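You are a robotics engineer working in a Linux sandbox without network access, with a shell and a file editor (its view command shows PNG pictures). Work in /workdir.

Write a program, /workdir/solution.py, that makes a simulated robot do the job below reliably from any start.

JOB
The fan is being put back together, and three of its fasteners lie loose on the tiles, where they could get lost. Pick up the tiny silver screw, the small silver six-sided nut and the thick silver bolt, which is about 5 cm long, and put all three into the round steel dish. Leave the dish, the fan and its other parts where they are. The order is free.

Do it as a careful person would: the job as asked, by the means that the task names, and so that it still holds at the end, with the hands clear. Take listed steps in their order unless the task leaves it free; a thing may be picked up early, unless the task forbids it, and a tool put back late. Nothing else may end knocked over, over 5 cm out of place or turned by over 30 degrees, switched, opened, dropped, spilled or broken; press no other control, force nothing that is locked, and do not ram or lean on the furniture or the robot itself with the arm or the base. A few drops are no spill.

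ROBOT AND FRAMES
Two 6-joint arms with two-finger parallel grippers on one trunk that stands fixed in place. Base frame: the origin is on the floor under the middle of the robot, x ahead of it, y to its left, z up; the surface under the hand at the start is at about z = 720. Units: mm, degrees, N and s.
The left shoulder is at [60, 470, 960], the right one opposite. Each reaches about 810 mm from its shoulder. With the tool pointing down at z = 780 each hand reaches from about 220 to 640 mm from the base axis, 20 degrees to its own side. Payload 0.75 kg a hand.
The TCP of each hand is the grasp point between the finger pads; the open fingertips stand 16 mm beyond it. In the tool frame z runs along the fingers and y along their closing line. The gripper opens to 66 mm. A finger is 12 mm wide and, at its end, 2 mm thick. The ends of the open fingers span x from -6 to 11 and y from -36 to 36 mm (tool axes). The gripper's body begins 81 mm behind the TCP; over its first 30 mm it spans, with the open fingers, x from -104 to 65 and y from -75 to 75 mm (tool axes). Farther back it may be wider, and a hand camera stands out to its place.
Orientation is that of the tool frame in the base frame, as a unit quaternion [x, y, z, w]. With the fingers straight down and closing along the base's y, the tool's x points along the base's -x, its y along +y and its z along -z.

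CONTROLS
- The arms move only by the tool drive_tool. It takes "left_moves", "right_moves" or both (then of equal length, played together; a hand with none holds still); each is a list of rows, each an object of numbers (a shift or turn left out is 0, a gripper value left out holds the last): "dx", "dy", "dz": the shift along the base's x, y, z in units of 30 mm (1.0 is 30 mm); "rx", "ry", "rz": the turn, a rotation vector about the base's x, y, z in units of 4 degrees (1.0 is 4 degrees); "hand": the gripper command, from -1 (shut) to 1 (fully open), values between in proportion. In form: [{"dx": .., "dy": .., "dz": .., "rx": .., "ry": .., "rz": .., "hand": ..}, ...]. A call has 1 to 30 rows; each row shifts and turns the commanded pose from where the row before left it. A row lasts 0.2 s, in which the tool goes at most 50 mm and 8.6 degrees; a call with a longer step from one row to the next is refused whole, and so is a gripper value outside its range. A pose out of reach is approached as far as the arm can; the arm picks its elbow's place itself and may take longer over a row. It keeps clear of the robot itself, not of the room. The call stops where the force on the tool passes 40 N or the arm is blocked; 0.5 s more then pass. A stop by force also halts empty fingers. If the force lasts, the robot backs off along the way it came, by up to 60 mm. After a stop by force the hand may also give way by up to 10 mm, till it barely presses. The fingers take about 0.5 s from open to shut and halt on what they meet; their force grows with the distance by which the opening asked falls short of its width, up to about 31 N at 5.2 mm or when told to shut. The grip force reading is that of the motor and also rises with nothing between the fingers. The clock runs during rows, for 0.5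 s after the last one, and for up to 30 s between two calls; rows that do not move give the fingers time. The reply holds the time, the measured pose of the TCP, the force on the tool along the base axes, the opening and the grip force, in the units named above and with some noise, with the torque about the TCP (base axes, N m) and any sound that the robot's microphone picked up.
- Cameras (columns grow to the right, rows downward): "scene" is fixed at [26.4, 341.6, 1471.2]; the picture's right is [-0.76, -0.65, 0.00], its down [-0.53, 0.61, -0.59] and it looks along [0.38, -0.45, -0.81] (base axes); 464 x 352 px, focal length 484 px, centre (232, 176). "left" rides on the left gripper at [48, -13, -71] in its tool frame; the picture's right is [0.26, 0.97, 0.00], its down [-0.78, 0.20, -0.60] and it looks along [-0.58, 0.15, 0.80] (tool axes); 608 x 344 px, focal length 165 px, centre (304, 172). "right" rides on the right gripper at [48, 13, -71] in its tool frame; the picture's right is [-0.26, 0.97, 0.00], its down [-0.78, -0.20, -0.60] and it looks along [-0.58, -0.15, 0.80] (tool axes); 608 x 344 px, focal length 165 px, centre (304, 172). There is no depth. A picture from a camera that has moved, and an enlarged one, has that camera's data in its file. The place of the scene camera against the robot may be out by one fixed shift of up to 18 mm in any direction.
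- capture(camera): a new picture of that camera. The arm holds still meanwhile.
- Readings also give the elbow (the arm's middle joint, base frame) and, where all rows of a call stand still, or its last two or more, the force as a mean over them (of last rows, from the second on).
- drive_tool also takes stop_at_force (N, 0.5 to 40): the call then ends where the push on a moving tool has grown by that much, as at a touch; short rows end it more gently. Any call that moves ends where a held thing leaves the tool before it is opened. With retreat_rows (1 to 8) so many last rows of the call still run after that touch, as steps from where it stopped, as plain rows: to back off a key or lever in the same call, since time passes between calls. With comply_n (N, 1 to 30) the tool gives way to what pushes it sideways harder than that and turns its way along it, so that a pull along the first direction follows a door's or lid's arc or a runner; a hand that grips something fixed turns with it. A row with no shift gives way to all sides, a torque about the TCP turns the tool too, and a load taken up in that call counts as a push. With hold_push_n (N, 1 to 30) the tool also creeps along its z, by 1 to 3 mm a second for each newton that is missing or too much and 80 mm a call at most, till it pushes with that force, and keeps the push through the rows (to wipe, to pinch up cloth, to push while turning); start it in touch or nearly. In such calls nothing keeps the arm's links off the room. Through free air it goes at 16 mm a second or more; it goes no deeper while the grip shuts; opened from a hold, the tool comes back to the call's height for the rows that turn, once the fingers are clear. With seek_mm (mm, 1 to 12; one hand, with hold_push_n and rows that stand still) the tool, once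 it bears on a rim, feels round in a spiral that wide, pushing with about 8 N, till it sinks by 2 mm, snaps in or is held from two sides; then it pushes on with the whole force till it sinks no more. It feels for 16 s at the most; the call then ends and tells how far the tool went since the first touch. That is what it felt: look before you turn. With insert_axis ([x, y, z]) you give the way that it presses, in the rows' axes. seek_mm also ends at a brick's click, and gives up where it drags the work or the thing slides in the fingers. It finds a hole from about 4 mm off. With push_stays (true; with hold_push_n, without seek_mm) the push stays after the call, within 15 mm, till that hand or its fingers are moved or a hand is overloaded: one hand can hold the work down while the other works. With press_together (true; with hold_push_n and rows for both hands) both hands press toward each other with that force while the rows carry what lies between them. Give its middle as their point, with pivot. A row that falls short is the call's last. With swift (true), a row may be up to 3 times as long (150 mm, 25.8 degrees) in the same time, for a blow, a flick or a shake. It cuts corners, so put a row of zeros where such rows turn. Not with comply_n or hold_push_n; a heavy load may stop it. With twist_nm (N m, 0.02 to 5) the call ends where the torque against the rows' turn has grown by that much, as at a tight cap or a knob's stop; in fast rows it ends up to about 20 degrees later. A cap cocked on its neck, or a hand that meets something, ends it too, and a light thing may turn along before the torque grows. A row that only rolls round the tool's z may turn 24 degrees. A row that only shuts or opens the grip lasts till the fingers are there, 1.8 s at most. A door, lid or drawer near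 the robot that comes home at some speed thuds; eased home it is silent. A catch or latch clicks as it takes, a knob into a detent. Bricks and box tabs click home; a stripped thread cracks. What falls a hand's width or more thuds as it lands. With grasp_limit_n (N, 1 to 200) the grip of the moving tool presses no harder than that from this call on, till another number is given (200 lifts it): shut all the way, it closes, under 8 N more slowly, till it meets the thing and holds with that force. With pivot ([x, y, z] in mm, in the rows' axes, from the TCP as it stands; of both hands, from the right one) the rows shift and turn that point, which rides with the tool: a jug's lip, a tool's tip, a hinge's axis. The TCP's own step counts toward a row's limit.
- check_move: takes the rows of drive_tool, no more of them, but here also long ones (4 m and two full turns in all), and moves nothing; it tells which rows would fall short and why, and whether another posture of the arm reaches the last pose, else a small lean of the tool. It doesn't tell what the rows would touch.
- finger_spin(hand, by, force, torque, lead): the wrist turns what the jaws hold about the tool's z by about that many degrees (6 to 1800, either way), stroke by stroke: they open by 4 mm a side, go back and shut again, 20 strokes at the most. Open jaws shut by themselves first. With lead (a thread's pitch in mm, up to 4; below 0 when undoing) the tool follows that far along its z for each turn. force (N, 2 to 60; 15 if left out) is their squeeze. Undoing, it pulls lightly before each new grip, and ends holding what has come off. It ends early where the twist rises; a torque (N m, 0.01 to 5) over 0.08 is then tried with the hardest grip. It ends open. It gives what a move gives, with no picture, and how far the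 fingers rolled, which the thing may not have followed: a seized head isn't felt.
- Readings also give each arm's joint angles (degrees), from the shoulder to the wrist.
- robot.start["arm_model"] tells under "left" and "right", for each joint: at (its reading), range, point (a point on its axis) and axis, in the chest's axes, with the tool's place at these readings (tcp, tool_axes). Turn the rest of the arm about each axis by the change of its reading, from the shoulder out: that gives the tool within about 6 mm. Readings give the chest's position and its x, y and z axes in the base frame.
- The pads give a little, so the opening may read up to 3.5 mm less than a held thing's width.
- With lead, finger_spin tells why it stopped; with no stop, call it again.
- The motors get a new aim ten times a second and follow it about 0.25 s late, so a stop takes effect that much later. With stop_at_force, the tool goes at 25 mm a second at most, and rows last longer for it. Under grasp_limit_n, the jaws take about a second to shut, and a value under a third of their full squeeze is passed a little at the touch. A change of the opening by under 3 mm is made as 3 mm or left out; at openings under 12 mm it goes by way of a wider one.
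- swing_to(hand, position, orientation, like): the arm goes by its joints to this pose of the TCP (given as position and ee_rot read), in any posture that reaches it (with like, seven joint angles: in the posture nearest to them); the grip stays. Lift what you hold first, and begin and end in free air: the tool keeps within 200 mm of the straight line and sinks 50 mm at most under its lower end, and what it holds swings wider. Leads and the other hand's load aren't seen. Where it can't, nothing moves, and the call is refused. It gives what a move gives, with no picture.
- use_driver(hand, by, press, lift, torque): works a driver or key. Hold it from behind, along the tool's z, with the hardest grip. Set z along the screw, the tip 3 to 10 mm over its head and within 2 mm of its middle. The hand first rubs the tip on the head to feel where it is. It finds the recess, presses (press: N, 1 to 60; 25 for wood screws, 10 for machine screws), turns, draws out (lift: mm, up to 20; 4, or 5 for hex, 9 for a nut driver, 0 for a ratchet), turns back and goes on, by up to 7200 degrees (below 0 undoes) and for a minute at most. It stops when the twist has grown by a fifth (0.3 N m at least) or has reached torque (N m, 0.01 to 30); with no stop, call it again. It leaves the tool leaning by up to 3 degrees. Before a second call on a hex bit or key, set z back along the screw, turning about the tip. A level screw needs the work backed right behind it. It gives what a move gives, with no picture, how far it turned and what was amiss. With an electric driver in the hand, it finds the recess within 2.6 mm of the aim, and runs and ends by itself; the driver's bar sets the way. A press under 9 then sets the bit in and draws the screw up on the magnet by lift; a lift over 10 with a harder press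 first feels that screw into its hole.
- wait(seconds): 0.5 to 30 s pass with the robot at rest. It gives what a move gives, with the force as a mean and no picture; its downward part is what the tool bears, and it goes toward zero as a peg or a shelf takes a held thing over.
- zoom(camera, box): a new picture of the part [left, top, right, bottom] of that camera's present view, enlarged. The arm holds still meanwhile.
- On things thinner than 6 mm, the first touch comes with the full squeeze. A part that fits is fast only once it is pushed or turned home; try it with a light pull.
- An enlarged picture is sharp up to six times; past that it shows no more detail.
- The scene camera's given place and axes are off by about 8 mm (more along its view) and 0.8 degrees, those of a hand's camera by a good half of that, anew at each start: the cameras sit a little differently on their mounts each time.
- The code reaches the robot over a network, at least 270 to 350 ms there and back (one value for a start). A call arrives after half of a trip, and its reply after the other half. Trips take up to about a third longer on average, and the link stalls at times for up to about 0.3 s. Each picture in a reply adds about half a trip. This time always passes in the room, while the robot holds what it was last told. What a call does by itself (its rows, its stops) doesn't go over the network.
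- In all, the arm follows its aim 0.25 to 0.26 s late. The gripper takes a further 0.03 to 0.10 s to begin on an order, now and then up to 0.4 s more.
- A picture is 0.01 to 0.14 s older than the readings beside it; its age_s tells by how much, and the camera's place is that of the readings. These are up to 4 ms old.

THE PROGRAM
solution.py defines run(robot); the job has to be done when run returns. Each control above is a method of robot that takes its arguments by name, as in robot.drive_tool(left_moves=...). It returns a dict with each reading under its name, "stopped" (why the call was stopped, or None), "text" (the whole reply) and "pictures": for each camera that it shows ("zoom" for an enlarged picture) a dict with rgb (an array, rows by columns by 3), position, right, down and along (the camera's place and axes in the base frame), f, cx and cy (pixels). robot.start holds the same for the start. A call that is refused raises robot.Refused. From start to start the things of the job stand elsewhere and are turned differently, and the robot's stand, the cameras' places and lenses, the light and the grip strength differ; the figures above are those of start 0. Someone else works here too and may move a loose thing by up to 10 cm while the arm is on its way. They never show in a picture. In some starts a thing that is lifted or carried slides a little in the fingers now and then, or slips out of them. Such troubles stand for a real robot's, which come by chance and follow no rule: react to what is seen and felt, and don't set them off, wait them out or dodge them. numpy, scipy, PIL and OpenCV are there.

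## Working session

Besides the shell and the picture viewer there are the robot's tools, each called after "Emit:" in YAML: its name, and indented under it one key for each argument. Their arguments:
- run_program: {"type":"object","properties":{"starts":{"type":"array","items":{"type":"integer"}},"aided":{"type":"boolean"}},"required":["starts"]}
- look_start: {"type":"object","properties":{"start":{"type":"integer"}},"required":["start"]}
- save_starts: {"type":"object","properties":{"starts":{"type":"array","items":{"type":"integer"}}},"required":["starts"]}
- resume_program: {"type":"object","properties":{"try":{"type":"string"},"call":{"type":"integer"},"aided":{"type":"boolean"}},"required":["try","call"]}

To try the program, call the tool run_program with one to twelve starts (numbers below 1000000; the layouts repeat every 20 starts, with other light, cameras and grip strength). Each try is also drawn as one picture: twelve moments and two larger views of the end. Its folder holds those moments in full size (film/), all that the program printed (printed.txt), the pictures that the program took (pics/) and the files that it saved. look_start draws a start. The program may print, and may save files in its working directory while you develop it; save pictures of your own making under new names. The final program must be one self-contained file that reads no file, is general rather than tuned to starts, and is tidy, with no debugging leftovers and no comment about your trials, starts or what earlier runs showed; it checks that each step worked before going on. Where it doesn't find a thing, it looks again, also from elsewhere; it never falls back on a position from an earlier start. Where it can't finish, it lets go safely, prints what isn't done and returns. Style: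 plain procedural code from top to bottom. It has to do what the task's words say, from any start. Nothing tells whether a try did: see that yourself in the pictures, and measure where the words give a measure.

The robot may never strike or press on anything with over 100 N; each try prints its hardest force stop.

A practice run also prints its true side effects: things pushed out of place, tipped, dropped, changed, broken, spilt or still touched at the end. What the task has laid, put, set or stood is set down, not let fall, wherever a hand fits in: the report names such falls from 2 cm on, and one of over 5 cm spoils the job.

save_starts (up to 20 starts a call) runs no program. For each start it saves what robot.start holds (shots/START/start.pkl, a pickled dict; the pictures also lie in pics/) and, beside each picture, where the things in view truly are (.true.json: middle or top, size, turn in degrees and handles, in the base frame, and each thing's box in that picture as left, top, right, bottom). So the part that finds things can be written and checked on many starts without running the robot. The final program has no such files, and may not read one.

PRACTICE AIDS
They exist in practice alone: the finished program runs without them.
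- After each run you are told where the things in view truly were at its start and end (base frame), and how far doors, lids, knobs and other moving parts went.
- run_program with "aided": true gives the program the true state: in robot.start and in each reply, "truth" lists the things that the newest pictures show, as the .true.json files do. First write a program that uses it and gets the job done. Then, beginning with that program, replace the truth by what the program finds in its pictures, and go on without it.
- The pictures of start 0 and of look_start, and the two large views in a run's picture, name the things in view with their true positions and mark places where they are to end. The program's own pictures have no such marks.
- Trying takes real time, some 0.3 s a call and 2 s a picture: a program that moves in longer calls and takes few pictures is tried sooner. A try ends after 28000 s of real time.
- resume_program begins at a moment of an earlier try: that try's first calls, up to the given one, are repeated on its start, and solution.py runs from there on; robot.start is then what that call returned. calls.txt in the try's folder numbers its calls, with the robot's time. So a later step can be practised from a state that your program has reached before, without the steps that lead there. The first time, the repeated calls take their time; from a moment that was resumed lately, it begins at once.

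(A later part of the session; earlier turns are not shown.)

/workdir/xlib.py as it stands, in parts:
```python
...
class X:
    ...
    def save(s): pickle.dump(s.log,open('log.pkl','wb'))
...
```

```bash
cd /workdir && wc -l main.py && sed -n 1,330p main.py
```

```text
823 main.py
"""Put the loose screw, nut and bolt into the round steel dish.

The hand cameras search the tiles. Each fastener is approached in stages with a look at every
stage, pinched with the fingertips on the tiles, carried low and set down on the dish's floor.
A look into the dish confirms it. A step that fails raises RuntimeError and is tried anew.

Lengths are in mm. The "tips" are the point between the ends of the fingers. A "pose" is the place
of the tips followed by yaw, lean and roll in degrees. A "thing" is a fastener as seen in a picture:
its score, its place ("at") and its angle in radians.
"""
import itertools
from types import SimpleNamespace

import cv2
import numpy as np
from numpy.linalg import norm
from scipy.signal import fftconvolve
from scipy.spatial.transform import Rotation

HANDS = {"left": 1, "right": -1}
KINDS = ("nut", "screw", "bolt")
TRIES = 8                                   # for each fastener in each of two rounds

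# The room and the robot
TABLE_Z = 720.0
WORK_X, WORK_Y = (215.0, 660.0), 540.0      # the part of the tiles that the arms can work on
FREE_X, FREE_Y = 570.0, 440.0               # beyond these the hand keeps its bulk back
EASY_REACH, FULL_REACH = 560.0, 585.0       # from the shoulder to the wrist
WRIST_BACK, FINGER_END, PAD_X, FULL_GAP = 200.0, 16.0, 2.5, 66.0
SEARCH_HEIGHT, LOOK_HEIGHT, MID_HEIGHT, LOW_HEIGHT, CARRY_HEIGHT = 220.0, 110.0, 60.0, 20.0, 78.0

# The dish and the fasteners
RIM_RADIUS, RIM_HEIGHT, FLOOR_RADIUS, FLOOR_HEIGHT = 73.0, 41.0, 62.5, 14.0
HALF_LENGTH = {"nut": 0.0, "screw": 4.0, "bolt": 17.0}      # outlines, as rods with round ends
RADIUS = {"nut": 7.5, "screw": 3.5, "bolt": 7.0}
OPENING = {"nut": 28.0, "screw": 22.0, "bolt": 22.0}
HELD_GAP = {"nut": (3.0, 16.5), "screw": (0.8, 8.5), "bolt": (3.5, 16.5)}
TOLERANCE = {"nut": (2.5, 3.5), "screw": (2.0, 3.0), "bolt": (4.0, 3.0)}    # along and across the pads

# The pictures
FINE, MEDIUM, COARSE = 0.26, 0.42, 0.55     # mm per pixel
GRID = 0.5                                  # mm per cell of a roughness map
GLARE = 215                                 # brighter pixels show a lamp's reflection
MIN_SCORE = {"nut": 0.37, "screw": 0.62, "bolt": 0.45}      # worth a closer look
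SURE_SCORE = {"nut": 0.40, "screw": 0.80, "bolt": 0.52}     # beyond doubt
ROD_PARTS = {                               # boxes (from, to along the axis; from, to across): on it, and round it
    "screw": ([(2.5, 6.5, -2.5, 2.5), (-2, 2.5, -1.5, 1.5), (-6, -2, -1.5, 1.5)],
              [(-7, 0, 4, 8), (-7, 0, -8, -4), (0, 8, 5.5, 9), (0, 8, -9, -5.5),
               (9, 13, -4, 4), (-13, -9, -4, 4)]),
    "bolt": ([(start, start + 11, -3.5, 3.5) for start in (-22, -11, 0, 11)],
             [(-16, 0, 6, 10), (-16, 0, -10, -6), (0, 16, 6, 10), (0, 16, -10, -6),
              (26, 30, -4, 4), (-30, -26, -4, 4)]),
}


# ---------------------------------------------------------------- geometry

def heading(angle):
    return np.array([np.cos(angle), np.sin(angle)])


def shoulder(hand):
    return np.array([60.0, 470.0 * HANDS[hand], 960.0])


def nearest_hand(at):
    return min(HANDS, key=lambda hand: norm(at - shoulder(hand)[:2]))


def attitude(yaw=0.0, lean=0.0, roll=0.0):
    """Tool axes, fingers down: turned by yaw, with the fingers pointing ahead by lean and sideways by roll."""
    return Rotation.from_euler("ZYX", [yaw, -lean, roll], degrees=True).as_matrix() @ np.diag([-1.0, 1.0, -1.0])


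def tips_offset(axes):
    """From the TCP to the tips: the spot that grips best, at the height of the fingers' lowest edge."""
    slope = axes[2, 0]
    offset = axes @ [PAD_X - 6 * slope, 0, FINGER_END]
    offset[2] = (axes @ [PAD_X - 5 * np.sign(slope), 0, FINGER_END])[2]
    return offset


def tool_frame(pose):
    axes = attitude(*pose[3:])
    return pose[:3] - tips_offset(axes), axes


def at_height(pose, z):
    return np.r_[pose[:2], z, pose[3:]]


def arm_stretch(hand, pose):
    tcp, axes = tool_frame(pose)
    return norm(tcp - WRIST_BACK * axes[:, 2] - shoulder(hand))


def finger_section(side, gap, up):
    """Corners of a finger's cross-section, so far up from its end, in tool axes."""
    near, far, thick = PAD_X + 5 + 0.24 * up, PAD_X - 5 - 0.18 * up, 2 + 0.31 * up
    corners = ((near, thick), (near, 0), (far, 0), (far, thick))
    return np.array([[x, side * (gap / 2 + y), FINGER_END - up] for x, y in corners])


def hand_points(gap):
    """Points on the fingers and on the undersides of the gripper's body and the camera, in tool axes."""
    fingers = [finger_section(side, gap, up) for side in (-1, 1) for up in range(0, 70, 4)]
    body = [[x, y, -81] for x in np.linspace(-104, 65, 8) for y in np.linspace(-75, 75, 7)]
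    camera = [[65, y, -58] for y in (-35, 0, 35)]
    return np.vstack(fingers + [body, camera])


def distance_to_thing(points, kind, thing):
    """Distance over the tiles from points to a fastener's outline."""
    apart, axis = points[..., :2] - thing["at"], heading(thing["angle"])
    along = np.clip(apart @ axis, -HALF_LENGTH[kind], HALF_LENGTH[kind])
    return norm(apart - along[..., None] * axis, axis=-1) - RADIUS[kind]


# ---------------------------------------------------------------- maps made from a picture

def blur(image, sigma):
    return cv2.GaussianBlur(image, (0, 0), sigma)


def shrink(mask, cells):
    return cv2.erode(mask, cv2.getStructuringElement(cv2.MORPH_ELLIPSE, (2 * cells + 1,) * 2))


def peak(score):
    cell = np.unravel_index(score.argmax(), score.shape)
    return float(score[cell]), np.array(cell)


def project(pic, points):
    ray = np.asarray(points, float) - pic["position"]
    depth = np.maximum(ray @ pic["along"], 2.0)
    return np.stack([pic["cx"] + pic["f"] * (ray @ pic["right"]) / depth,
                     pic["cy"] + pic["f"] * (ray @ pic["down"]) / depth], -1)


def mm_per_pixel(pic, point):
    return max((np.asarray(point) - pic["position"]) @ pic["along"], 20.0) / pic["f"]


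def cell_place(cell, count, middle, half):
    """Where a cell lies of a square map, count cells wide, that reaches half to each side of middle."""
    return middle - half + (np.asarray(cell) + 0.5) * 2 * half / count


def map_places(count, middle, half):
    return cell_place(np.dstack(np.indices((count, count))), count, middle, half)


def top_view(pic, middle, half, z, step):
    """The level plane at z round middle as a map (rows x, columns y): log brightness, and what no finger hides."""
    places = map_places(int(round(2 * half / step)), middle, half)
    pixels = project(pic, np.dstack([places, np.full(places.shape[:2], z)])).astype(np.float32) - 0.5
    free = np.ones(pic["rgb"].shape[:2], np.uint8)
    for side in (-1, 1):
        corners = pic["tcp"] + np.vstack([finger_section(side, pic["gap"], up) for up in (0, 65)]) @ pic["axes"].T
        cv2.fillConvexPoly(free, cv2.convexHull(project(pic, corners).astype(np.int32)), 0)
    grey = np.log(pic["rgb"].mean(2, dtype=np.float32) + 25)
    return (cv2.remap(grey, pixels, None, cv2.INTER_LINEAR, borderMode=cv2.BORDER_REPLICATE),
            cv2.remap(free, pixels, None, cv2.INTER_NEAREST))


def edge_field(grey, seen):
    """Edge directions as doubled angles in complex numbers, of length near 1 for any clear edge."""
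    gx, gy = np.gradient(blur(grey, 1.1))
    slope = (gx + 1j * gy) * shrink(seen, 3)
    noise = np.median(np.abs(slope[slope != 0])) if slope.any() else 1.0
    return slope * slope / (np.abs(slope) ** 2 + (3 * noise) ** 2)


def ring_sum(field, radius, width, turns=2):
    """For every cell, the share of a circle round it that runs along an edge (turns=0: the plain mean on it)."""
    size = int(radius + 3 * width)
    x, y = np.mgrid[-size:size + 1, -size:size + 1]
    weight = np.exp(-0.5 * ((np.hypot(x, y) - radius) / width) ** 2)
    return fftconvolve(field, weight * np.exp(-1j * turns * np.arctan2(y, x)) / weight.sum(), "same").real.clip(0)


def roughness(pic, middle, half, z, window, edge_share, low, high):
    """A map from 0 to 1 of the contrast in the weakest direction, and where it is valid.

    It is high on threads and facets, and low on tiles, their joints and the edges of shadows.
    """
    step = max(0.2, 0.8 * mm_per_pixel(pic, [*middle, z]))
    grey, seen = top_view(pic, middle, half, z, step)
    gx, gy = np.gradient(blur(grey, 1.0))
    xx, xy, yy = (blur(product, window / step) for product in (gx * gx, gx * gy, gy * gy))
    mean, spread = (xx + yy) / 2, np.hypot((xx - yy) / 2, xy)
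    weak = np.sqrt(np.maximum(mean - spread, 0)) - edge_share * np.sqrt(mean + spread)
    size = (int(round(2 * half / GRID)),) * 2
    rough = np.clip((cv2.resize(weak, size, interpolation=cv2.INTER_AREA) - low) / (high - low), 0, 1)
    return rough, cv2.resize(shrink(seen, int(2.0 / step)), size, interpolation=cv2.INTER_NEAREST) > 0


# ---------------------------------------------------------------- finding things in a picture

def fit_mount(pic):
    """How well the fingers' outline can be laid on the picture, and the camera's shift (tool axes) that does it."""
    grey = blur(np.log(pic["rgb"].mean(2, dtype=np.float32) + 10), 1.0)
    share = np.linspace(0.1, 0.9, 12)[:, None]
    lines = []
    for side in (-1, 1):
        end, above = finger_section(side, pic["gap"], 0), finger_section(side, pic["gap"], 12)
        lines += [a + share * (b - a) for a, b in ((above[0], end[0]), (end[1], end[2]), (end[2], above[2]))]
    lines = pic["tcp"] + np.array(lines) @ pic["axes"].T
    way = project(pic, lines[:, -1]) - project(pic, lines[:, 0])
    outward = np.c_[way[:, 1], -way[:, 0]] * (np.repeat([1, -1], 3) / norm(way, axis=1))[:, None]
    shift = np.zeros(3)
    for step, count in ((1.0, 17), (0.25, 6)):
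        ticks = np.arange(-count, count + 1) * step
        shifts = shift + np.stack(np.meshgrid(ticks, ticks, ticks), -1).reshape(-1, 3)
        outline = project(pic, lines - (shifts @ pic["axes"].T)[:, None, None])
        contrast = 0
        for sign in (1, -1):
            u, v = np.moveaxis((outline + sign * (1 + 3 * step) * outward[:, None]).astype(int), -1, 0)
            contrast = contrast + sign * grey[v.clip(0, grey.shape[0] - 1), u.clip(0, grey.shape[1] - 1)]
        score = np.tanh(contrast).mean((1, 2))
        shift = shifts[score.argmax()]
    return score.max(), shift


def match_dish(pic, middle, radius):
    """The best score and place, within radius of middle, for the circles of the dish's rim and floor."""
    step, half = 1.5, radius + 90
    rim_view, floor_view = (top_view(pic, middle, half, TABLE_Z + z, step) for z in (RIM_HEIGHT, FLOOR_HEIGHT))
    rim, floor = edge_field(*rim_view), edge_field(*floor_view)
    rim_shown, floor_shown = (ring_sum(view[1].astype(float), size / step, 1.0, 0).clip(0.65)
                              for view, size in ((rim_view, RIM_RADIUS), (floor_view, FLOOR_RADIUS)))
    near = norm(map_places(len(rim), middle, half) - middle, axis=2) < radius
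    fits = []
    for growth in np.arange(-0.06, 0.1, 0.03):
        on_rim = ring_sum(rim, RIM_RADIUS * (1 + growth) / step, 1.0) / rim_shown
        on_floor = ring_sum(floor, FLOOR_RADIUS * (1 + 0.8 * growth) / step, 1.3) / floor_shown
        fits.append(peak(np.sqrt(on_rim * cv2.dilate(on_floor, np.ones((7, 7)))) * near))
    score, cell = max(fits, key=lambda fit: fit[0])
    return score, cell_place(cell, len(rim), middle, half)


def match_ring(pic, middle, half, table):
    """The best plain ring like the nut's top face, with the angle across its flats; small rings are other things."""
    z = table + 6.5
    step = max(0.22, 0.6 * mm_per_pixel(pic, [*middle, z]))
    field = edge_field(*top_view(pic, middle, half, z, step))
    fits = []
    for scale in (0.72, 0.81, 0.89, 0.97, 1.05):
        hole, face, chamfer = (radius * scale / step for radius in (3.95, 5.15, 6.35))
        fits.append((*peak(np.sqrt(ring_sum(field, hole, 1.0) * ring_sum(field, chamfer, 1.0))
                           - 0.6 * ring_sum(field, face, 0.7)), scale))
    score, cell, scale = max(fits, key=lambda fit: fit[0])
    at = cell_place(cell, len(field), middle, half)
    distance = norm(map_places(len(field), middle, half) - at, axis=2)
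    sides = field[(distance > 6.9) & (distance < 10)]
    angle = np.angle((np.abs(sides) * np.exp(3j * np.angle(sides))).sum()) / 6
    return {"score": score, "at": at, "angle": angle, "small": scale < 0.93}


def upright_edges(angle, sight, step):
    """The edge field of the nut standing on a flat, with its faces along angle, as seen from the direction sight."""
    hexagon = 7.3 * np.array([[*(np.cos(turn) * heading(angle)), np.sin(turn)] for turn in np.arange(7) * np.pi / 3])
    depth = np.r_[2.9 * heading(angle + np.pi / 2), 0]
    flats = [np.array([a - depth, b - depth, b + depth, a + depth]) for a, b in zip(hexagon, hexagon[1:])]
    size, edges = int(14 / step), 0
    for face in [hexagon[:6] - depth, hexagon[:6] + depth, *flats]:
        if face.mean(0) @ sight > 0:
            corners = size + (face[:, :2] - face[:, 2:] * sight[:2] / sight[2]) / step
            mask = cv2.fillConvexPoly(np.zeros((2 * size + 1,) * 2), corners[:, ::-1].round().astype(np.int32), 1)
            gx, gy = np.gradient(blur(mask, 1.0))
            edges = edges + (gx + 1j * gy) ** 2
    return edges


def match_upright(pic, middle, half, table):
    """The best outline of the nut standing on a flat: its ends and its sides must both fit, and not run on as lines."""
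    z = table + 6.5
    step = max(0.3, 0.6 * mm_per_pixel(pic, [*middle, z]))
    field = edge_field(*top_view(pic, middle, half, z, step))
    inner = norm(map_places(len(field), middle, half) - middle, axis=2) < half - 14
    fits = []
    for angle in np.radians(np.arange(0, 180, 10)):
        kernel = upright_edges(angle, pic["position"] - [*middle, z], step)[::-1, ::-1].conj()
        score = inner
        for way in (angle, angle + np.pi / 2):
            part = kernel * ((kernel * np.exp(2j * way)).real < 0)
            fit = fftconvolve(field, part / np.abs(part).sum(), "same").real.clip(0)
            beyond = sum(np.roll(fit, np.round(side / step * heading(way)).astype(int), (0, 1)) for side in (-14, 14))
            score = score * np.sqrt((fit - 0.4 * beyond).clip(0))
        fits.append((*peak(score), angle))
    score, cell, angle = max(fits, key=lambda fit: fit[0])
    return {"score": score, "at": cell_place(cell, len(field), middle, half), "angle": angle, "upright": True}


def is_green(pic, at, z):
    pixels = project(pic, [[*(at + 5.15 * heading(turn)), z] for turn in np.arange(12) * np.pi / 6])
    colour = np.log(cv2.remap(pic["rgb"], pixels[None].astype(np.float32), None, cv2.INTER_NEAREST)[0].mean(0) + 25)
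    return colour[1] - colour[2] > 0.4


def box_means(summed, boxes, margin):
    """From a summed-area table with a margin: for every inner cell, the mean over each box round it."""
    count = len(summed) - 1 - 2 * margin
    means = []
    for top, bottom, left, right in np.round(margin + np.array(boxes) / GRID).astype(int):
        strip = summed[bottom:bottom + count] - summed[top:top + count]
        means.append((strip[:, right:right + count] - strip[:, left:left + count]) / ((bottom - top) * (right - left)))
    return np.array(means)


def match_rod(kind, pic, middle, half, table, taken):
    """The best screw (head toward its angle) or bolt: rough in all its parts, with calm ground on all sides."""
    texture = (table + 3.5, 0.9, 0.0, 0.009, 0.024) if kind == "screw" else (table + 6.0, 0.6, 0.2, 0.003, 0.010)
    rough, valid = roughness(pic, middle, half, *texture)
    rough[~valid] = 0.4
    for other, thing in taken.items():
        rough[distance_to_thing(map_places(len(rough), middle, half), other, thing) < 2.5] = 0.1
    margin, centre = int(31 / GRID), (len(rough) - 1) / 2
    ticks = np.arange(-margin, len(rough) + margin) - centre
    best = {"score": -9.0, "angle": 0.0}
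    for offsets in (np.arange(24) * (15 if kind == "screw" else 7.5), np.arange(-8, 9, 2)):
        for angle in best["angle"] + np.radians(offsets):
            cells = ((ticks[:, None] + 1j * ticks) * np.exp(1j * angle) + centre * (1 + 1j)).astype(np.complex64)
            summed = cv2.integral(cv2.remap(rough, cells.imag, cells.real, cv2.INTER_LINEAR, borderValue=0.4))
            body, around = (box_means(summed, boxes, margin) for boxes in ROD_PARTS[kind])
            score, cell = peak((body.mean(0) + body.min(0) - around.mean(0) - around.max(0)) / 2)
            if score > best["score"]:
                cell = cells[tuple(cell + margin)]
                at = cell_place([cell.real, cell.imag], len(rough), middle, half)
```

```bash
cd /workdir && sed -n 330,600p main.py
```

```text
                at = cell_place([cell.real, cell.imag], len(rough), middle, half)
                best = {"score": score, "at": at, "angle": angle}
    return best


def find_fasteners(pic, middle, table, expected, upright):
    """The fasteners that a close picture shows round middle; a weaker match will do for the expected kind."""
    needed = {kind: score * (0.7 if kind == expected else 1.0) for kind, score in MIN_SCORE.items()}
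    nut = match_ring(pic, middle, 50, table)
    if upright and expected in (None, "nut"):
        nut = max(nut, match_upright(pic, middle, 44, table), key=lambda thing: thing["score"])
    bolt = match_rod("bolt", pic, middle, 50, table, {})
    found = {kind: thing for kind, thing in (("nut", nut), ("bolt", bolt)) if thing["score"] > needed[kind]}
    if len(found) == 2 and distance_to_thing(nut["at"], "bolt", bolt) < 1:
        del found["nut" if nut["score"] < bolt["score"] else "bolt"]
    screw = match_rod("screw", pic, middle, 50, table, found)
    if screw["score"] > needed["screw"]:
        found["screw"] = screw
    if expected != "nut" and (nut.get("small") or is_green(pic, nut["at"], table + 6.5)):
        found.pop("nut", None)
    return found


def find_specks(pic, middle, half, table):
    """Places of small rough spots on calm ground, the clearest first."""
    rough, valid = roughness(pic, middle, half, table + 4, 0.9, 0.0, 0.009, 0.022)
    score = blur(rough * valid, 2.0 / GRID) - 1.6 * cv2.blur(rough * valid, (int(50 / GRID),) * 2)
    specks = []
    while len(specks) < 24 and score.max() > 0.22:
        cell = peak(score)[1]
        specks.append(cell_place(cell, len(score), middle, half))
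        cv2.circle(score, (int(cell[1]), int(cell[0])), int(18 / GRID), -1.0, -1)
    return specks


def keep_best(known, found):
    for kind, thing in found.items():
        if kind not in known or thing["score"] > known[kind]["score"]:
            known[kind] = thing


def is_sure(known, kind):
    return kind in known and known[kind]["score"] > SURE_SCORE[kind]


# ---------------------------------------------------------------- moving

def measured_frame(rig, hand):
    return np.array(rig.now[hand + "_position"]), Rotation.from_quat(rig.now[hand + "_ee_rot"]).as_matrix()


def measured_pose(rig, hand):
    tcp, axes = measured_frame(rig, hand)
    yaw, pitch, roll = Rotation.from_matrix(axes @ attitude()).as_euler("ZYX", degrees=True)
    return np.r_[tcp + tips_offset(axes), yaw, -pitch, roll]


def play(rig, hand, rows):
    for first in range(0, len(rows), 30):
        rig.now = rig.robot.drive_tool(**{hand + "_moves": rows[first:first + 30]})
        if rig.now["stopped"] or "out of reach" in rig.now["text"]:
            rig.aim[hand] = measured_pose(rig, hand)
            raise RuntimeError(f"the {hand} arm did not get there: {rig.now['stopped'] or 'out of reach'}")


def drive(rig, hand, poses, step=40.0, rest=2):
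    """Lead the hand through the poses in rows of at most step, with so many rows of rest at each pose."""
    rows = []
    for pose in poses:
        change = pose - rig.aim[hand]
        count = int(max(norm(change[:3]) / step, np.abs(change[3:]).sum() / 7)) + 1
        frames = [tool_frame(rig.aim[hand] + change * row / count) for row in range(count + 1)]
        for (tcp, axes), (next_tcp, next_axes) in zip(frames, frames[1:]):
            turn = Rotation.from_matrix(next_axes @ axes.T).as_rotvec(degrees=True)
            values = np.r_[(next_tcp - tcp) / 30, turn / 4].tolist()
            rows.append(dict(zip(("dx", "dy", "dz", "rx", "ry", "rz"), values)))
        rows += [{}] * rest
        rig.aim[hand] = pose
    play(rig, hand, rows)


def set_gap(rig, hand, gap):
    if abs(rig.now[hand + "_finger_gap"] - gap) > 1.5:
        play(rig, hand, [{"hand": float(2 * gap / FULL_GAP - 1)}, {}])


def shift_height(rig, hand, change, step=15.0):
    drive(rig, hand, [at_height(rig.aim[hand], rig.aim[hand][2] + change)], step, rest=0)


def rise(rig, hand, height):
    if rig.aim[hand][2] < TABLE_Z + height:
        shift_height(rig, hand, TABLE_Z + height - rig.aim[hand][2])


def park(rig, hand):
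    pose = np.array([310.0, 340.0 * HANDS[hand], TABLE_Z + SEARCH_HEIGHT + 30, 0, 0, 0])
    if not np.allclose(rig.aim[hand], pose):
        rise(rig, hand, LOOK_HEIGHT)
        drive(rig, hand, [pose])


def travel(rig, hand, pose):
    """Take the other hand out of the way, then go to a pose high over the tiles."""
    park(rig, "left" if hand == "right" else "right")
    rise(rig, hand, LOOK_HEIGHT)
    drive(rig, hand, [pose])


def approach(rig, hand, pose):
    """Go to a pose by a small loop that is always the same, so that the arm's lag repeats and can be allowed for."""
    aim = pose - rig.lag[hand]
    outward = (aim[:2] - shoulder(hand)[:2]) / norm(aim[:2] - shoulder(hand)[:2])
    sideways = np.array([-outward[1], outward[0]])
    above = at_height(aim, aim[2] + 18)
    aside = above + np.r_[np.copysign(5, sideways @ (aim[:2] - rig.dish)) * sideways - 8 * outward, 0, 0, 0, 0]
    clear = [at_height(rig.aim[hand], above[2])] if rig.aim[hand][2] < above[2] else []
    drive(rig, hand, clear + [aside, above, aim], step=20.0)
    rig.lag[hand] = np.r_[(measured_pose(rig, hand) - aim)[:3], 0, 0, 0]


def touch_down(rig, hand, floor):
    """Lower the hand in short steps till it stalls near the height floor, and take the pressure off again.

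    Returns the height of the fingers' lowest edge.
    """
    shift_height(rig, hand, min(floor + 13 - measured_pose(rig, hand)[2], -2.5), step=8.0)
    height, pressed = measured_pose(rig, hand)[2], 0.0
    while pressed < 4.5:
        if height < floor - 15:
            raise RuntimeError("the fingers met no surface")
        shift_height(rig, hand, -2.5)
        sunk = height - measured_pose(rig, hand)[2]
        height, pressed = height - sunk, pressed + 2.5 - sunk if sunk < 1.6 else 0.0
    shift_height(rig, hand, pressed)
    tcp, axes = measured_frame(rig, hand)
    return (tcp + hand_points(rig.now[hand + "_finger_gap"]) @ axes.T)[:, 2].min()


# ---------------------------------------------------------------- looking

def take_picture(rig, hand, box=None):
    """A hand camera's picture, enlarged to box if given, with the hand's state and the camera's corrected place."""
    reply = rig.robot.capture(camera=hand) if box is None else rig.robot.zoom(camera=hand, box=box)
    pic = {key: np.asarray(value) for key, value in reply["pictures"][hand if box is None else "zoom"].items()}
    tcp, axes = measured_frame(rig, hand)
    pic.update(tcp=tcp, axes=axes, gap=rig.now[hand + "_finger_gap"], position=pic["position"] + axes @ rig.mount[hand])
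    return pic


def look_at(rig, hand, point, resolution):
    """An enlarged picture round a point, at about so many mm per pixel."""
    start = rig.robot.start
    first = start["pictures"][hand]
    tcp, axes = measured_frame(rig, hand)
    turn = axes @ Rotation.from_quat(start[hand + "_ee_rot"]).as_matrix().T
    camera = dict(first, **{key: turn @ first[key] for key in ("right", "down", "along")})
    camera["position"] = tcp + turn @ np.subtract(first["position"], start[hand + "_position"]) + axes @ rig.mount[hand]
    whole = np.array(first["rgb"].shape[1::-1])
    size = whole * np.clip(resolution / mm_per_pixel(camera, point), 1 / 6, 1)
    corner = np.clip(project(camera, point) - size / 2, 0, whole - size)
    return take_picture(rig, hand, np.r_[corner, corner + size].round().astype(int).tolist())


def search_stations(hand, shift=0.0):
    """Places that cover the tiles on the hand's side, each with the pose from which its camera sees that place."""
    for x, y in itertools.product((430.0 + shift, 300.0 + shift, 560.0 - shift), (110.0 - shift, 330.0 - shift)):
        lean = np.clip((x - 320) / 10, 0, 24)
        middle, ahead = np.array([x, y * HANDS[hand]]), 230 * np.tan(np.radians(lean)) - 15
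        yield middle, np.r_[middle - (ahead, 0), TABLE_Z + SEARCH_HEIGHT, 0, lean, 0]


def calibrate(rig, hand):
    """Learn how the hand's camera sits on its mount from the outline of the open fingers against the tiles."""
    set_gap(rig, hand, FULL_GAP)
    fits = []
    for _, pose in search_stations(hand):
        fits.append(fit_mount(take_picture(rig, hand, [216, 95, 392, 195])))
        if fits[-1][0] > 0.62:
            break
        travel(rig, hand, pose)
    rig.mount[hand] = max(fits, key=lambda fit: fit[0])[1]


def spot_dish(rig, hand, middle, radius):
    """Whether the dish is seen round middle. The farther from where it last was, the better the match has to be."""
    score, at = match_dish(take_picture(rig, hand), middle, radius)
    seen = score > np.interp(np.inf if rig.dish is None else norm(at - rig.dish), (25, 60, 130), (0.24, 0.4, 0.5))
    if seen:
        rig.dish = at
    return seen


def inspect(rig, hand, at, table=TABLE_Z, expected=None):
    return find_fasteners(look_at(rig, hand, [*at, table + 3], FINE), at, table, expected, rig.upright)


def inspect_specks(rig, hand, specks, table):
    found = {}
    for at in specks[:9]:
        if all(distance_to_thing(at, kind, thing) > 4 or thing["score"] < 0.6 for kind, thing in found.items()):
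            keep_best(found, inspect(rig, hand, at, table))
    return found


def worth_a_look(rig, pic, at):
    """Whether a speck lies in reach on bright tiles, is no part of the dish and has not come to nothing twice."""
    if not (WORK_X[0] < at[0] < WORK_X[1] and abs(at[1]) < WORK_Y):
        return False
    tiles = np.percentile(pic["rgb"] * (pic["rgb"] < GLARE), 75)
    if np.median(top_view(pic, at, 20, TABLE_Z, 2.0)[0]) < np.log(0.45 * tiles + 25):
        return False
    at_rim = at + (pic["position"][:2] - at) * RIM_HEIGHT / (pic["position"][2] - TABLE_Z)
    if rig.dish is not None and min(norm(at - rig.dish), norm(at_rim - rig.dish)) < RIM_RADIUS + 3:
        return False
    return sum(norm(at - place) < 30 for place in rig.misses) < 2


def search(rig, kind):
    """Go over the tiles, nearest to the latest work first, till the dish and this fastener have been seen.

    A doubtful match counts only when a whole round has shown no better one.
    """
    for shift in (0.0, 45.0):
        stations = [(hand, middle, pose) for hand in HANDS for middle, pose in search_stations(hand, shift)]
        for hand, middle, pose in sorted(stations, key=lambda station: norm((station[1] - rig.near) * (1.7, 1))):
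            if rig.dish is not None and is_sure(rig.things, kind):
                break
            travel(rig, hand, pose)
            set_gap(rig, hand, FULL_GAP)
            spot_dish(rig, hand, middle, 200)
            pic = look_at(rig, hand, [*middle, TABLE_Z], COARSE)
            specks = [at for at in find_specks(pic, middle, 170, TABLE_Z) if worth_a_look(rig, pic, at)]
            found = inspect_specks(rig, hand, specks, TABLE_Z)
            keep_best(rig.things, {other: thing for other, thing in found.items()
                                   if other not in rig.placed and worth_a_look(rig, pic, thing["at"])})
        if rig.dish is not None and kind in rig.things:
            return True
    return False


def look_into_dish(rig, hand, kinds):
    """Those of these fasteners that are seen in the dish, from up to three sides, with places from its middle."""
    outward = rig.dish - shoulder(hand)[:2]
    bearing, floor = np.degrees(np.arctan2(outward[1], outward[0])), TABLE_Z + FLOOR_HEIGHT
    inside = {}
    for turn, ahead, lean in ((0, -10, 15), (35, -40, 25), (-35, -20, 18)):
        tips = rig.dish + ahead * heading(np.radians(bearing + turn))
        pose = np.r_[tips, TABLE_Z + LOOK_HEIGHT, bearing + turn, lean, 0]
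        pose[:2] -= outward / norm(outward) * max(arm_stretch(hand, pose) - EASY_REACH, 0)
        travel(rig, hand, pose)
        set_gap(rig, hand, FULL_GAP)
        if spot_dish(rig, hand, rig.dish, 120):
            specks = find_specks(look_at(rig, hand, [*rig.dish, floor], MEDIUM), rig.dish, 80, floor)
            found = inspect_specks(rig, hand, [at for at in specks if norm(at - rig.dish) < FLOOR_RADIUS], floor)
            keep_best(inside, {kind: dict(found[kind], at=found[kind]["at"] - rig.dish) for kind in kinds
                               if is_sure(found, kind) and norm(found[kind]["at"] - rig.dish) < FLOOR_RADIUS})
        if len(inside) == len(kinds):
            break
    return inside


# ---------------------------------------------------------------- choosing poses

def hindrance(rig, hand, pose, points, others):
    """How badly the hand fits at a pose: stretched, sticking out, or near the dish's rim or other fasteners."""
    tcp, axes = tool_frame(pose)
    points = tcp + points @ axes.T
    height = points[:, 2] - pose[2]
    overhang = max(points[:, 0].max() - FREE_X, np.abs(points[:, 1]).max() - FREE_Y)
    side = np.sign(norm(pose[:2] - rig.dish) - RIM_RADIUS)
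```

```bash
cd /workdir && sed -n 600,900p main.py; cat solution.py; cat dev.py
```

```text
    side = np.sign(norm(pose[:2] - rig.dish) - RIM_RADIUS)
    room = (side * (norm(points[height < RIM_HEIGHT + 10, :2] - rig.dish, axis=1) - RIM_RADIUS)).min()
    cost = (max(arm_stretch(hand, pose) - EASY_REACH, 0) / 7) ** 2 + max(overhang, 0) / 15
    cost += (max(14 - room, 0) / 3) ** 2
    for kind, thing in others.items():
        cost += (max(10 - distance_to_thing(points[height < 12], kind, thing).min(), 0) / 3) ** 2
    return cost + (pose[3] / 70) ** 2 + (pose[4] / 16) ** 2


def cheapest(hand, options, name):
    pose = min(options, key=lambda option: option[0])[1]
    if arm_stretch(hand, pose) > FULL_REACH:
        raise RuntimeError(f"the {name} is out of the {hand} hand's reach")
    return pose


def grip_place(kind, thing):
    """Where the tips belong: at the middle, or toward the screw's head, which is what the pads meet."""
    return thing["at"] + (3.0 if kind == "screw" else 0.0) * heading(thing["angle"])


def plan_grasp(rig, hand, kind):
    """Yaw, lean and roll that close the fingers across the shank or on two flats of the nut, unlike earlier tries."""
    thing, points = rig.things[kind], hand_points(OPENING[kind])
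    others = {other: seen for other, seen in rig.things.items() if other != kind}
    period, turn = (60, 90) if kind == "nut" and not thing.get("upright") else (180, 0)
    yaws = np.arange((np.degrees(thing["angle"]) + turn) % period - 180, 181, period)
    options = []
    for yaw, skew, lean, roll in itertools.product(yaws, (0, -12, 12), range(-20, 26, 5), (0, -7, 7, -14, 14)):
        if abs(yaw + skew) <= 100:
            pose = np.r_[grip_place(kind, thing), TABLE_Z, yaw + skew, lean, roll]
            cost = (skew / 7) ** 2 + (roll / (8 if kind == "bolt" else 4)) ** 2
            cost += sum(0.5 for angles in rig.grasps[kind] if norm(angles - pose[3:]) < 9)
            options.append((cost + hindrance(rig, hand, pose, points, others), pose))
    return cheapest(hand, options, kind)[3:]


def plan_release(rig, hand, kind):
    """A pose over the dish's floor, clear of its wall and of what already lies there."""
    ends = [[PAD_X + side * (HALF_LENGTH[kind] + RADIUS[kind]), 0, FINGER_END] for side in (-1, 1)]
    points = np.vstack([hand_points(OPENING[kind]), ends])
    others = {other: dict(thing, at=rig.dish + thing["at"]) for other, thing in rig.placed.items()}
    options = []
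    for bearing, yaw, lean in itertools.product(range(0, 360, 30), range(-60, 61, 15), range(0, 26, 5)):
        pose = np.r_[rig.dish + 26 * heading(np.radians(bearing)), TABLE_Z + FLOOR_HEIGHT, yaw, lean, 0]
        crowding = sum(25 / max(distance_to_thing(pose, other, thing), 1) for other, thing in others.items())
        options.append((crowding + hindrance(rig, hand, pose, points, others), pose))
    return cheapest(hand, options, "dish")


# ---------------------------------------------------------------- the job

def holds(rig, hand, kind):
    low, high = HELD_GAP[kind]
    return low < rig.now[hand + "_finger_gap"] < high and rig.now[hand + "_grip_force"] > 4


def miss(rig, hand, kind):
    """How far the tips are off the fastener, along and across the pads."""
    pose = measured_pose(rig, hand)
    apart = grip_place(kind, rig.things[kind]) - pose[:2]
    return np.abs([apart @ heading(np.radians(pose[3] + turn)) for turn in (0, 90)])


def confirm(rig, hand, kind):
    """Make sure from straight above, or else aslant, that the fastener is there; returns the angles for its grasp."""
    at = rig.things[kind]["at"]
    rig.misses.append(at)
    try:
        pose = np.r_[at, TABLE_Z + LOOK_HEIGHT, plan_grasp(rig, hand, kind)]
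    finally:
        del rig.things[kind]
    for back, lean in ((0, 0), (25, 12)):
        travel(rig, hand, pose + np.r_[-back * heading(np.radians(pose[3])), 0, 0, lean, 0])
        set_gap(rig, hand, OPENING[kind])
        found = inspect(rig, hand, at)
        if is_sure(found, kind):
            rig.misses.pop()
            rig.things.update({other: thing for other, thing in found.items() if other not in rig.placed})
            spot_dish(rig, hand, rig.dish, 120)
            return plan_grasp(rig, hand, kind)
    raise RuntimeError(f"the {kind} is not where it was seen")


def follow(rig, hand, kind, table):
    """Look at the fastener anew; False if it is not made out."""
    before = rig.things[kind]
    thing = inspect(rig, hand, before["at"], table, expected=kind).get(kind)
    if thing is None:
        return False
    rig.things[kind] = thing
    turned = kind != "nut" and abs(np.sin(thing["angle"] - before["angle"])) > 0.45
    if turned or norm(thing["at"] - before["at"]) > 16:
        raise RuntimeError(f"the {kind} has moved")
    if np.cos(thing["angle"] - before["angle"]) < 0:    # head and tail are told apart best from high above
        thing["angle"] += np.pi
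    return True


def hover(rig, hand, kind, angles):
    """Come down over the fastener in stages, and go on from each only when it lies under the tips."""
    for height, limit in ((LOOK_HEIGHT - 15, 16.0), (MID_HEIGHT, 9.0), (LOW_HEIGHT, 4.0)):
        for _ in range(4):
            approach(rig, hand, np.r_[grip_place(kind, rig.things[kind]), TABLE_Z + height, angles])
            if not follow(rig, hand, kind, TABLE_Z):
                raise RuntimeError(f"the {kind} went out of sight")
            if miss(rig, hand, kind).max() < limit:
                break
        else:
            raise RuntimeError(f"the hand did not settle over the {kind}")


def pinch(rig, hand, kind, angles):
    """Set the open fingers on the tiles round the fastener and shut them; returns the height of the tiles."""
    for slack in (1.0, 1.0, 1.3, 1.6):
        table = touch_down(rig, hand, TABLE_Z)
        follow(rig, hand, kind, table)
        if (miss(rig, hand, kind) < slack * np.array(TOLERANCE[kind])).all():
            set_gap(rig, hand, 0.0)
            if holds(rig, hand, kind):
                return table
            set_gap(rig, hand, OPENING[kind])
            break
        approach(rig, hand, np.r_[grip_place(kind, rig.things[kind]), table + LOW_HEIGHT, angles])
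    raise RuntimeError(f"the fingers missed the {kind}")


def carry(rig, hand, kind, pose, step):
    drive(rig, hand, [pose], step)
    if not holds(rig, hand, kind):
        raise RuntimeError(f"the {kind} slipped out")


def set_down(rig, hand, floor):
    """Lower what is held till it touches, ease the fingers off the surface, let go and rise."""
    touch_down(rig, hand, floor)
    lowest = measured_pose(rig, hand)[2]
    for step in (8.0, 4.0, 4.0, 4.0):
        if measured_pose(rig, hand)[2] < lowest + 0.8:
            shift_height(rig, hand, step)
    set_gap(rig, hand, max(rig.now[hand + "_finger_gap"] + 9, 15))
    rise(rig, hand, LOOK_HEIGHT)


def put_in_dish(rig, hand, kind, origin):
    """Lift what has been pinched to the pose origin, carry it over the dish as last seen and set it down there."""
    carry(rig, hand, kind, origin, 15.0)
    for _ in range(4):
        before = rig.dish
        carry(rig, hand, kind, at_height(plan_release(rig, hand, kind), origin[2]), 25.0)
        if spot_dish(rig, hand, rig.dish, 120) and norm(rig.dish - before) < 8:
            set_down(rig, hand, origin[2] - CARRY_HEIGHT + FLOOR_HEIGHT)
            return
    rig.dish = None
    raise RuntimeError("the dish is not where it was seen")


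def put_back(rig, hand, origin):
    rise(rig, hand, CARRY_HEIGHT)
    drive(rig, hand, [origin], 25.0)
    set_down(rig, hand, origin[2] - CARRY_HEIGHT)


def attempt(step, rig, *arguments):
    """Run a step; if it fails, say why."""
    try:
        step(rig, *arguments)
    except (RuntimeError, rig.robot.Refused) as trouble:
        print(trouble)


def transfer(rig, kind):
    """Take a fastener that has been seen to the dish, or back if it can't be set down there; returns the hand used."""
    rig.near = rig.things[kind]["at"]
    hand = nearest_hand(rig.near)
    angles = confirm(rig, hand, kind)
    rig.grasps[kind].append(angles)
    hover(rig, hand, kind, angles)
    table = pinch(rig, hand, kind, angles)
    del rig.things[kind]

    origin = at_height(rig.aim[hand], table + CARRY_HEIGHT)
    attempt(put_in_dish, rig, hand, kind, origin)
    for _ in range(3):
        if holds(rig, hand, kind):
            attempt(put_back, rig, hand, origin)
    rig.near = measured_pose(rig, hand)[:2]
    return hand


def fetch(rig, kind):
    """One try for a fastener: search the tiles, take it to the dish and see what lies in there."""
    rig.tries[kind] -= 1
    if search(rig, kind):
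        hand = transfer(rig, kind)
    else:
        hand, rig.tries[kind] = nearest_hand(rig.near), 0
    if rig.dish is not None:
        rig.placed = look_into_dish(rig, hand, [*rig.placed, kind])


def run(robot):
    rig = SimpleNamespace(
        robot=robot, now=robot.start,                               # the latest readings
        mount={hand: np.zeros(3) for hand in HANDS},                # each camera's shift on its mount
        lag={hand: np.r_[0, 0, 6.0, 0, 0, 0] for hand in HANDS},    # measured less commanded pose
        dish=None, things={}, placed={},                            # what was seen on the tiles and in the dish
        near=np.array([350.0, 0.0]),                                # where to search first
        grasps={kind: [] for kind in KINDS})                        # the angles used so far
    rig.aim = {hand: measured_pose(rig, hand) for hand in HANDS}    # the commanded poses
    for hand in HANDS:
        attempt(calibrate, rig, hand)

    for last_round in (False, True):
        rig.tries = dict.fromkeys(KINDS, TRIES)
        rig.misses = []                                             # places where a closer look showed nothing
        rig.upright = last_round and "nut" not in rig.placed        # a nut that fell may stand on a flat
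        while wanted := [kind for kind in KINDS if kind not in rig.placed and rig.tries[kind] > 0]:
            attempt(fetch, rig, wanted[0])

    for hand in HANDS:
        attempt(park, rig, hand)
    for kind in KINDS:
        print(f"The {kind} is in the dish." if kind in rig.placed else f"Not done: the {kind} isn't seen in the dish.")
import sys; sys.path.insert(0,'/workdir')
from dev import run
"""development wrapper: logs everything main.py does"""
import sys, pickle, time, traceback, importlib.util, numpy as np
np.set_printoptions(precision=1,suppress=True,linewidth=200)
spec=importlib.util.spec_from_file_location('main','/workdir/main.py'); m=importlib.util.module_from_spec(spec); spec.loader.exec_module(m)
LOG=[]; TXT=[]; S={'truth':{},'n':0,'rig':None,'t':0,'stack':[]}
NAMES={'pivot nut':'nut','plate screw':'screw','pivot bolt':'bolt','steel parts dish':'dish'}
def say(*a): TXT.append('%3d %5.1f '%(S['n'],S['t'])+'  '*len(S['stack'])+' '.join(str(x) for x in a))
def note(r):
    for t in r.get('truth') or []:
        if t['name'] in NAMES: S['truth'][NAMES[t['name']]]=np.array(t['centre'])
    if 'time' in r: S['t']=r['time']
class Proxy:
    def __init__(s,r): s.r=r; s.start=r.start; s.Refused=r.Refused; note(r.start)
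    def __getattr__(s,k):
        def f(**a):
            r=getattr(s.r,k)(**a); S['n']+=1; note(r)
            if k=='drive_tool':
                h='left' if 'left_moves' in a else 'right'
                LOG.append(dict(tag='move',n=S['n'],hand=h,aim=S['rig'].aim[h].copy() if S['rig'] else None,rep=r,stack=list(S['stack'])))
                if r['stopped'] or 'out of reach' in r['text']: say('STOP',r['text'].replace('\n',' | ')[:260])
                if S['stack'] and S['stack'][-1] in('touch_down','set_down'):
                    say('z aim %.1f'%S['rig'].aim[h][2],np.array(r[h+'_position']),'F',np.array(r[h+'_ft_force']),'gap',r[h+'_finger_gap'])
            return r
        return f
def show(v):
    if isinstance(v,dict) and 'score' in v: return '%.2f@%s/%d'%(v['score'],v['at'],np.degrees(v['angle']))+'U'*('upright' in v)
    if isinstance(v,dict): return '{'+', '.join('%s:%s'%(k,show(x)) for k,x in v.items())+'}' if 'rgb' not in v else 'pic'
    if isinstance(v,(list,tuple)): return '('+', '.join(show(x) for x in v)+')'
    if isinstance(v,(float,np.floating)): return '%.2f'%v
    if isinstance(v,np.ndarray) and v.size>12: return 'arr'
    return str(v)
def wrap(name,before=False,nest=False):
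    if not hasattr(m,name): return
    f=getattr(m,name)
    def g(*a,**k):
        b=list(a)
        if a and hasattr(a[0],'robot'): S['rig']=a[0]; b=b[1:]
        if before: say('>',name,show(b))
        if nest: S['stack'].append(name)
        t=time.process_time()
        try: r=f(*a,**k)
        except RuntimeError as e: say('!!',name,e); raise
        finally:
            if nest: S['stack'].pop()
        if name=='take_picture':
            LOG.append(dict(tag='pic',n=S['n'],hand=a[1],pic=r,T=dict(S['truth']),stack=list(S['stack'])))
            return r
        if b and isinstance(b[0],dict) and 'rgb' in b[0]:
            for e in LOG[::-1]:
                if e['tag']=='pic': e.setdefault('calls',[]).append((name,b[1:],r)); break
        extra=''
        if name=='approach': extra='err %s'%(m.measured_pose(a[0],a[1])-a[2])
        if name=='set_gap': extra='gap %s'%a[0].now[a[1]+'_finger_gap']
        if r is not None or not before: say(name,'' if before else show(b),'->',show(r),extra,'[%.1fs]'%(time.process_time()-t) if time.process_time()-t>1 else '')
        return r
    setattr(m,name,g)
for n in 'search confirm hover pinch put_in_dish set_down touch_down calibrate look_into_dish'.split(): wrap(n,True,True)
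for n in 'take_picture fit_mount match_dish find_fasteners find_specks spot_dish plan_grasp plan_release approach travel miss set_gap'.split(): wrap(n)
def pr(*a): say('PRINT',*a); print(*a)
m.print=pr
def run(robot):
    p=Proxy(robot); say('truth',show(S['truth']))
    try: m.run(p)
    except Exception: say(traceback.format_exc()); traceback.print_exc()
    say('truth',show(S['truth']))
    pickle.dump(LOG,open('log.pkl','wb')); open('trace.txt','w').write('\n'.join(TXT)+'\n')

import os
if os.path.exists('/workdir/v/drop.flag'):
    _carry=m.carry; DONE={}
    def carry(rig,hand,kind,pose,step):
        DONE[kind]=DONE.get(kind,0)+1
        mode=(int(abs(rig.robot.start['left_position'][0])*10)+m.KINDS.index(kind))%3
        if kind=='nut' and DONE[kind]==(1 if mode==0 else 2):
            frac={0:0.6,1:0.25,2:0.5}[mode]
            m.drive(rig,hand,[rig.aim[hand]+frac*(pose-rig.aim[hand])],step,rest=0)
            say('DROP',kind,mode,m.measured_pose(rig,hand))
            m.play(rig,hand,[{'hand':-0.3},{},{},{'hand':-1.0},{}])
        return _carry(rig,hand,kind,pose,step)
    m.carry=carry
```

```bash
cd /workdir && python3 - <<'E'
import ast,re
src=open('main.py').read()
t=ast.parse(src)
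names=[]
for n in t.body:
    if isinstance(n,ast.FunctionDef): names.append(n.name)
    elif isinstance(n,ast.Assign):
        for x in ast.walk(n.targets[0]):
            if isinstance(x,ast.Name): names.append(x.id)
    elif isinstance(n,(ast.Import,ast.ImportFrom)):
        names+= [a.asname or a.name for a in n.names]
for k in names:
    if len(re.findall(r'\b'+k+r'\b',src))<2: print('unused',k)
print(max(map(len,src.splitlines())))
print([w for w in ('truth','open(','pickle','imwrite','save(') if w in src])
E
cp solution.py v/wrapper.py; cp main.py v/main_013.py; cp main.py solution.py; ls v/drop.flag
```

```text
120
[]ls: cannot access 'v/drop.flag': No such file or directory
```

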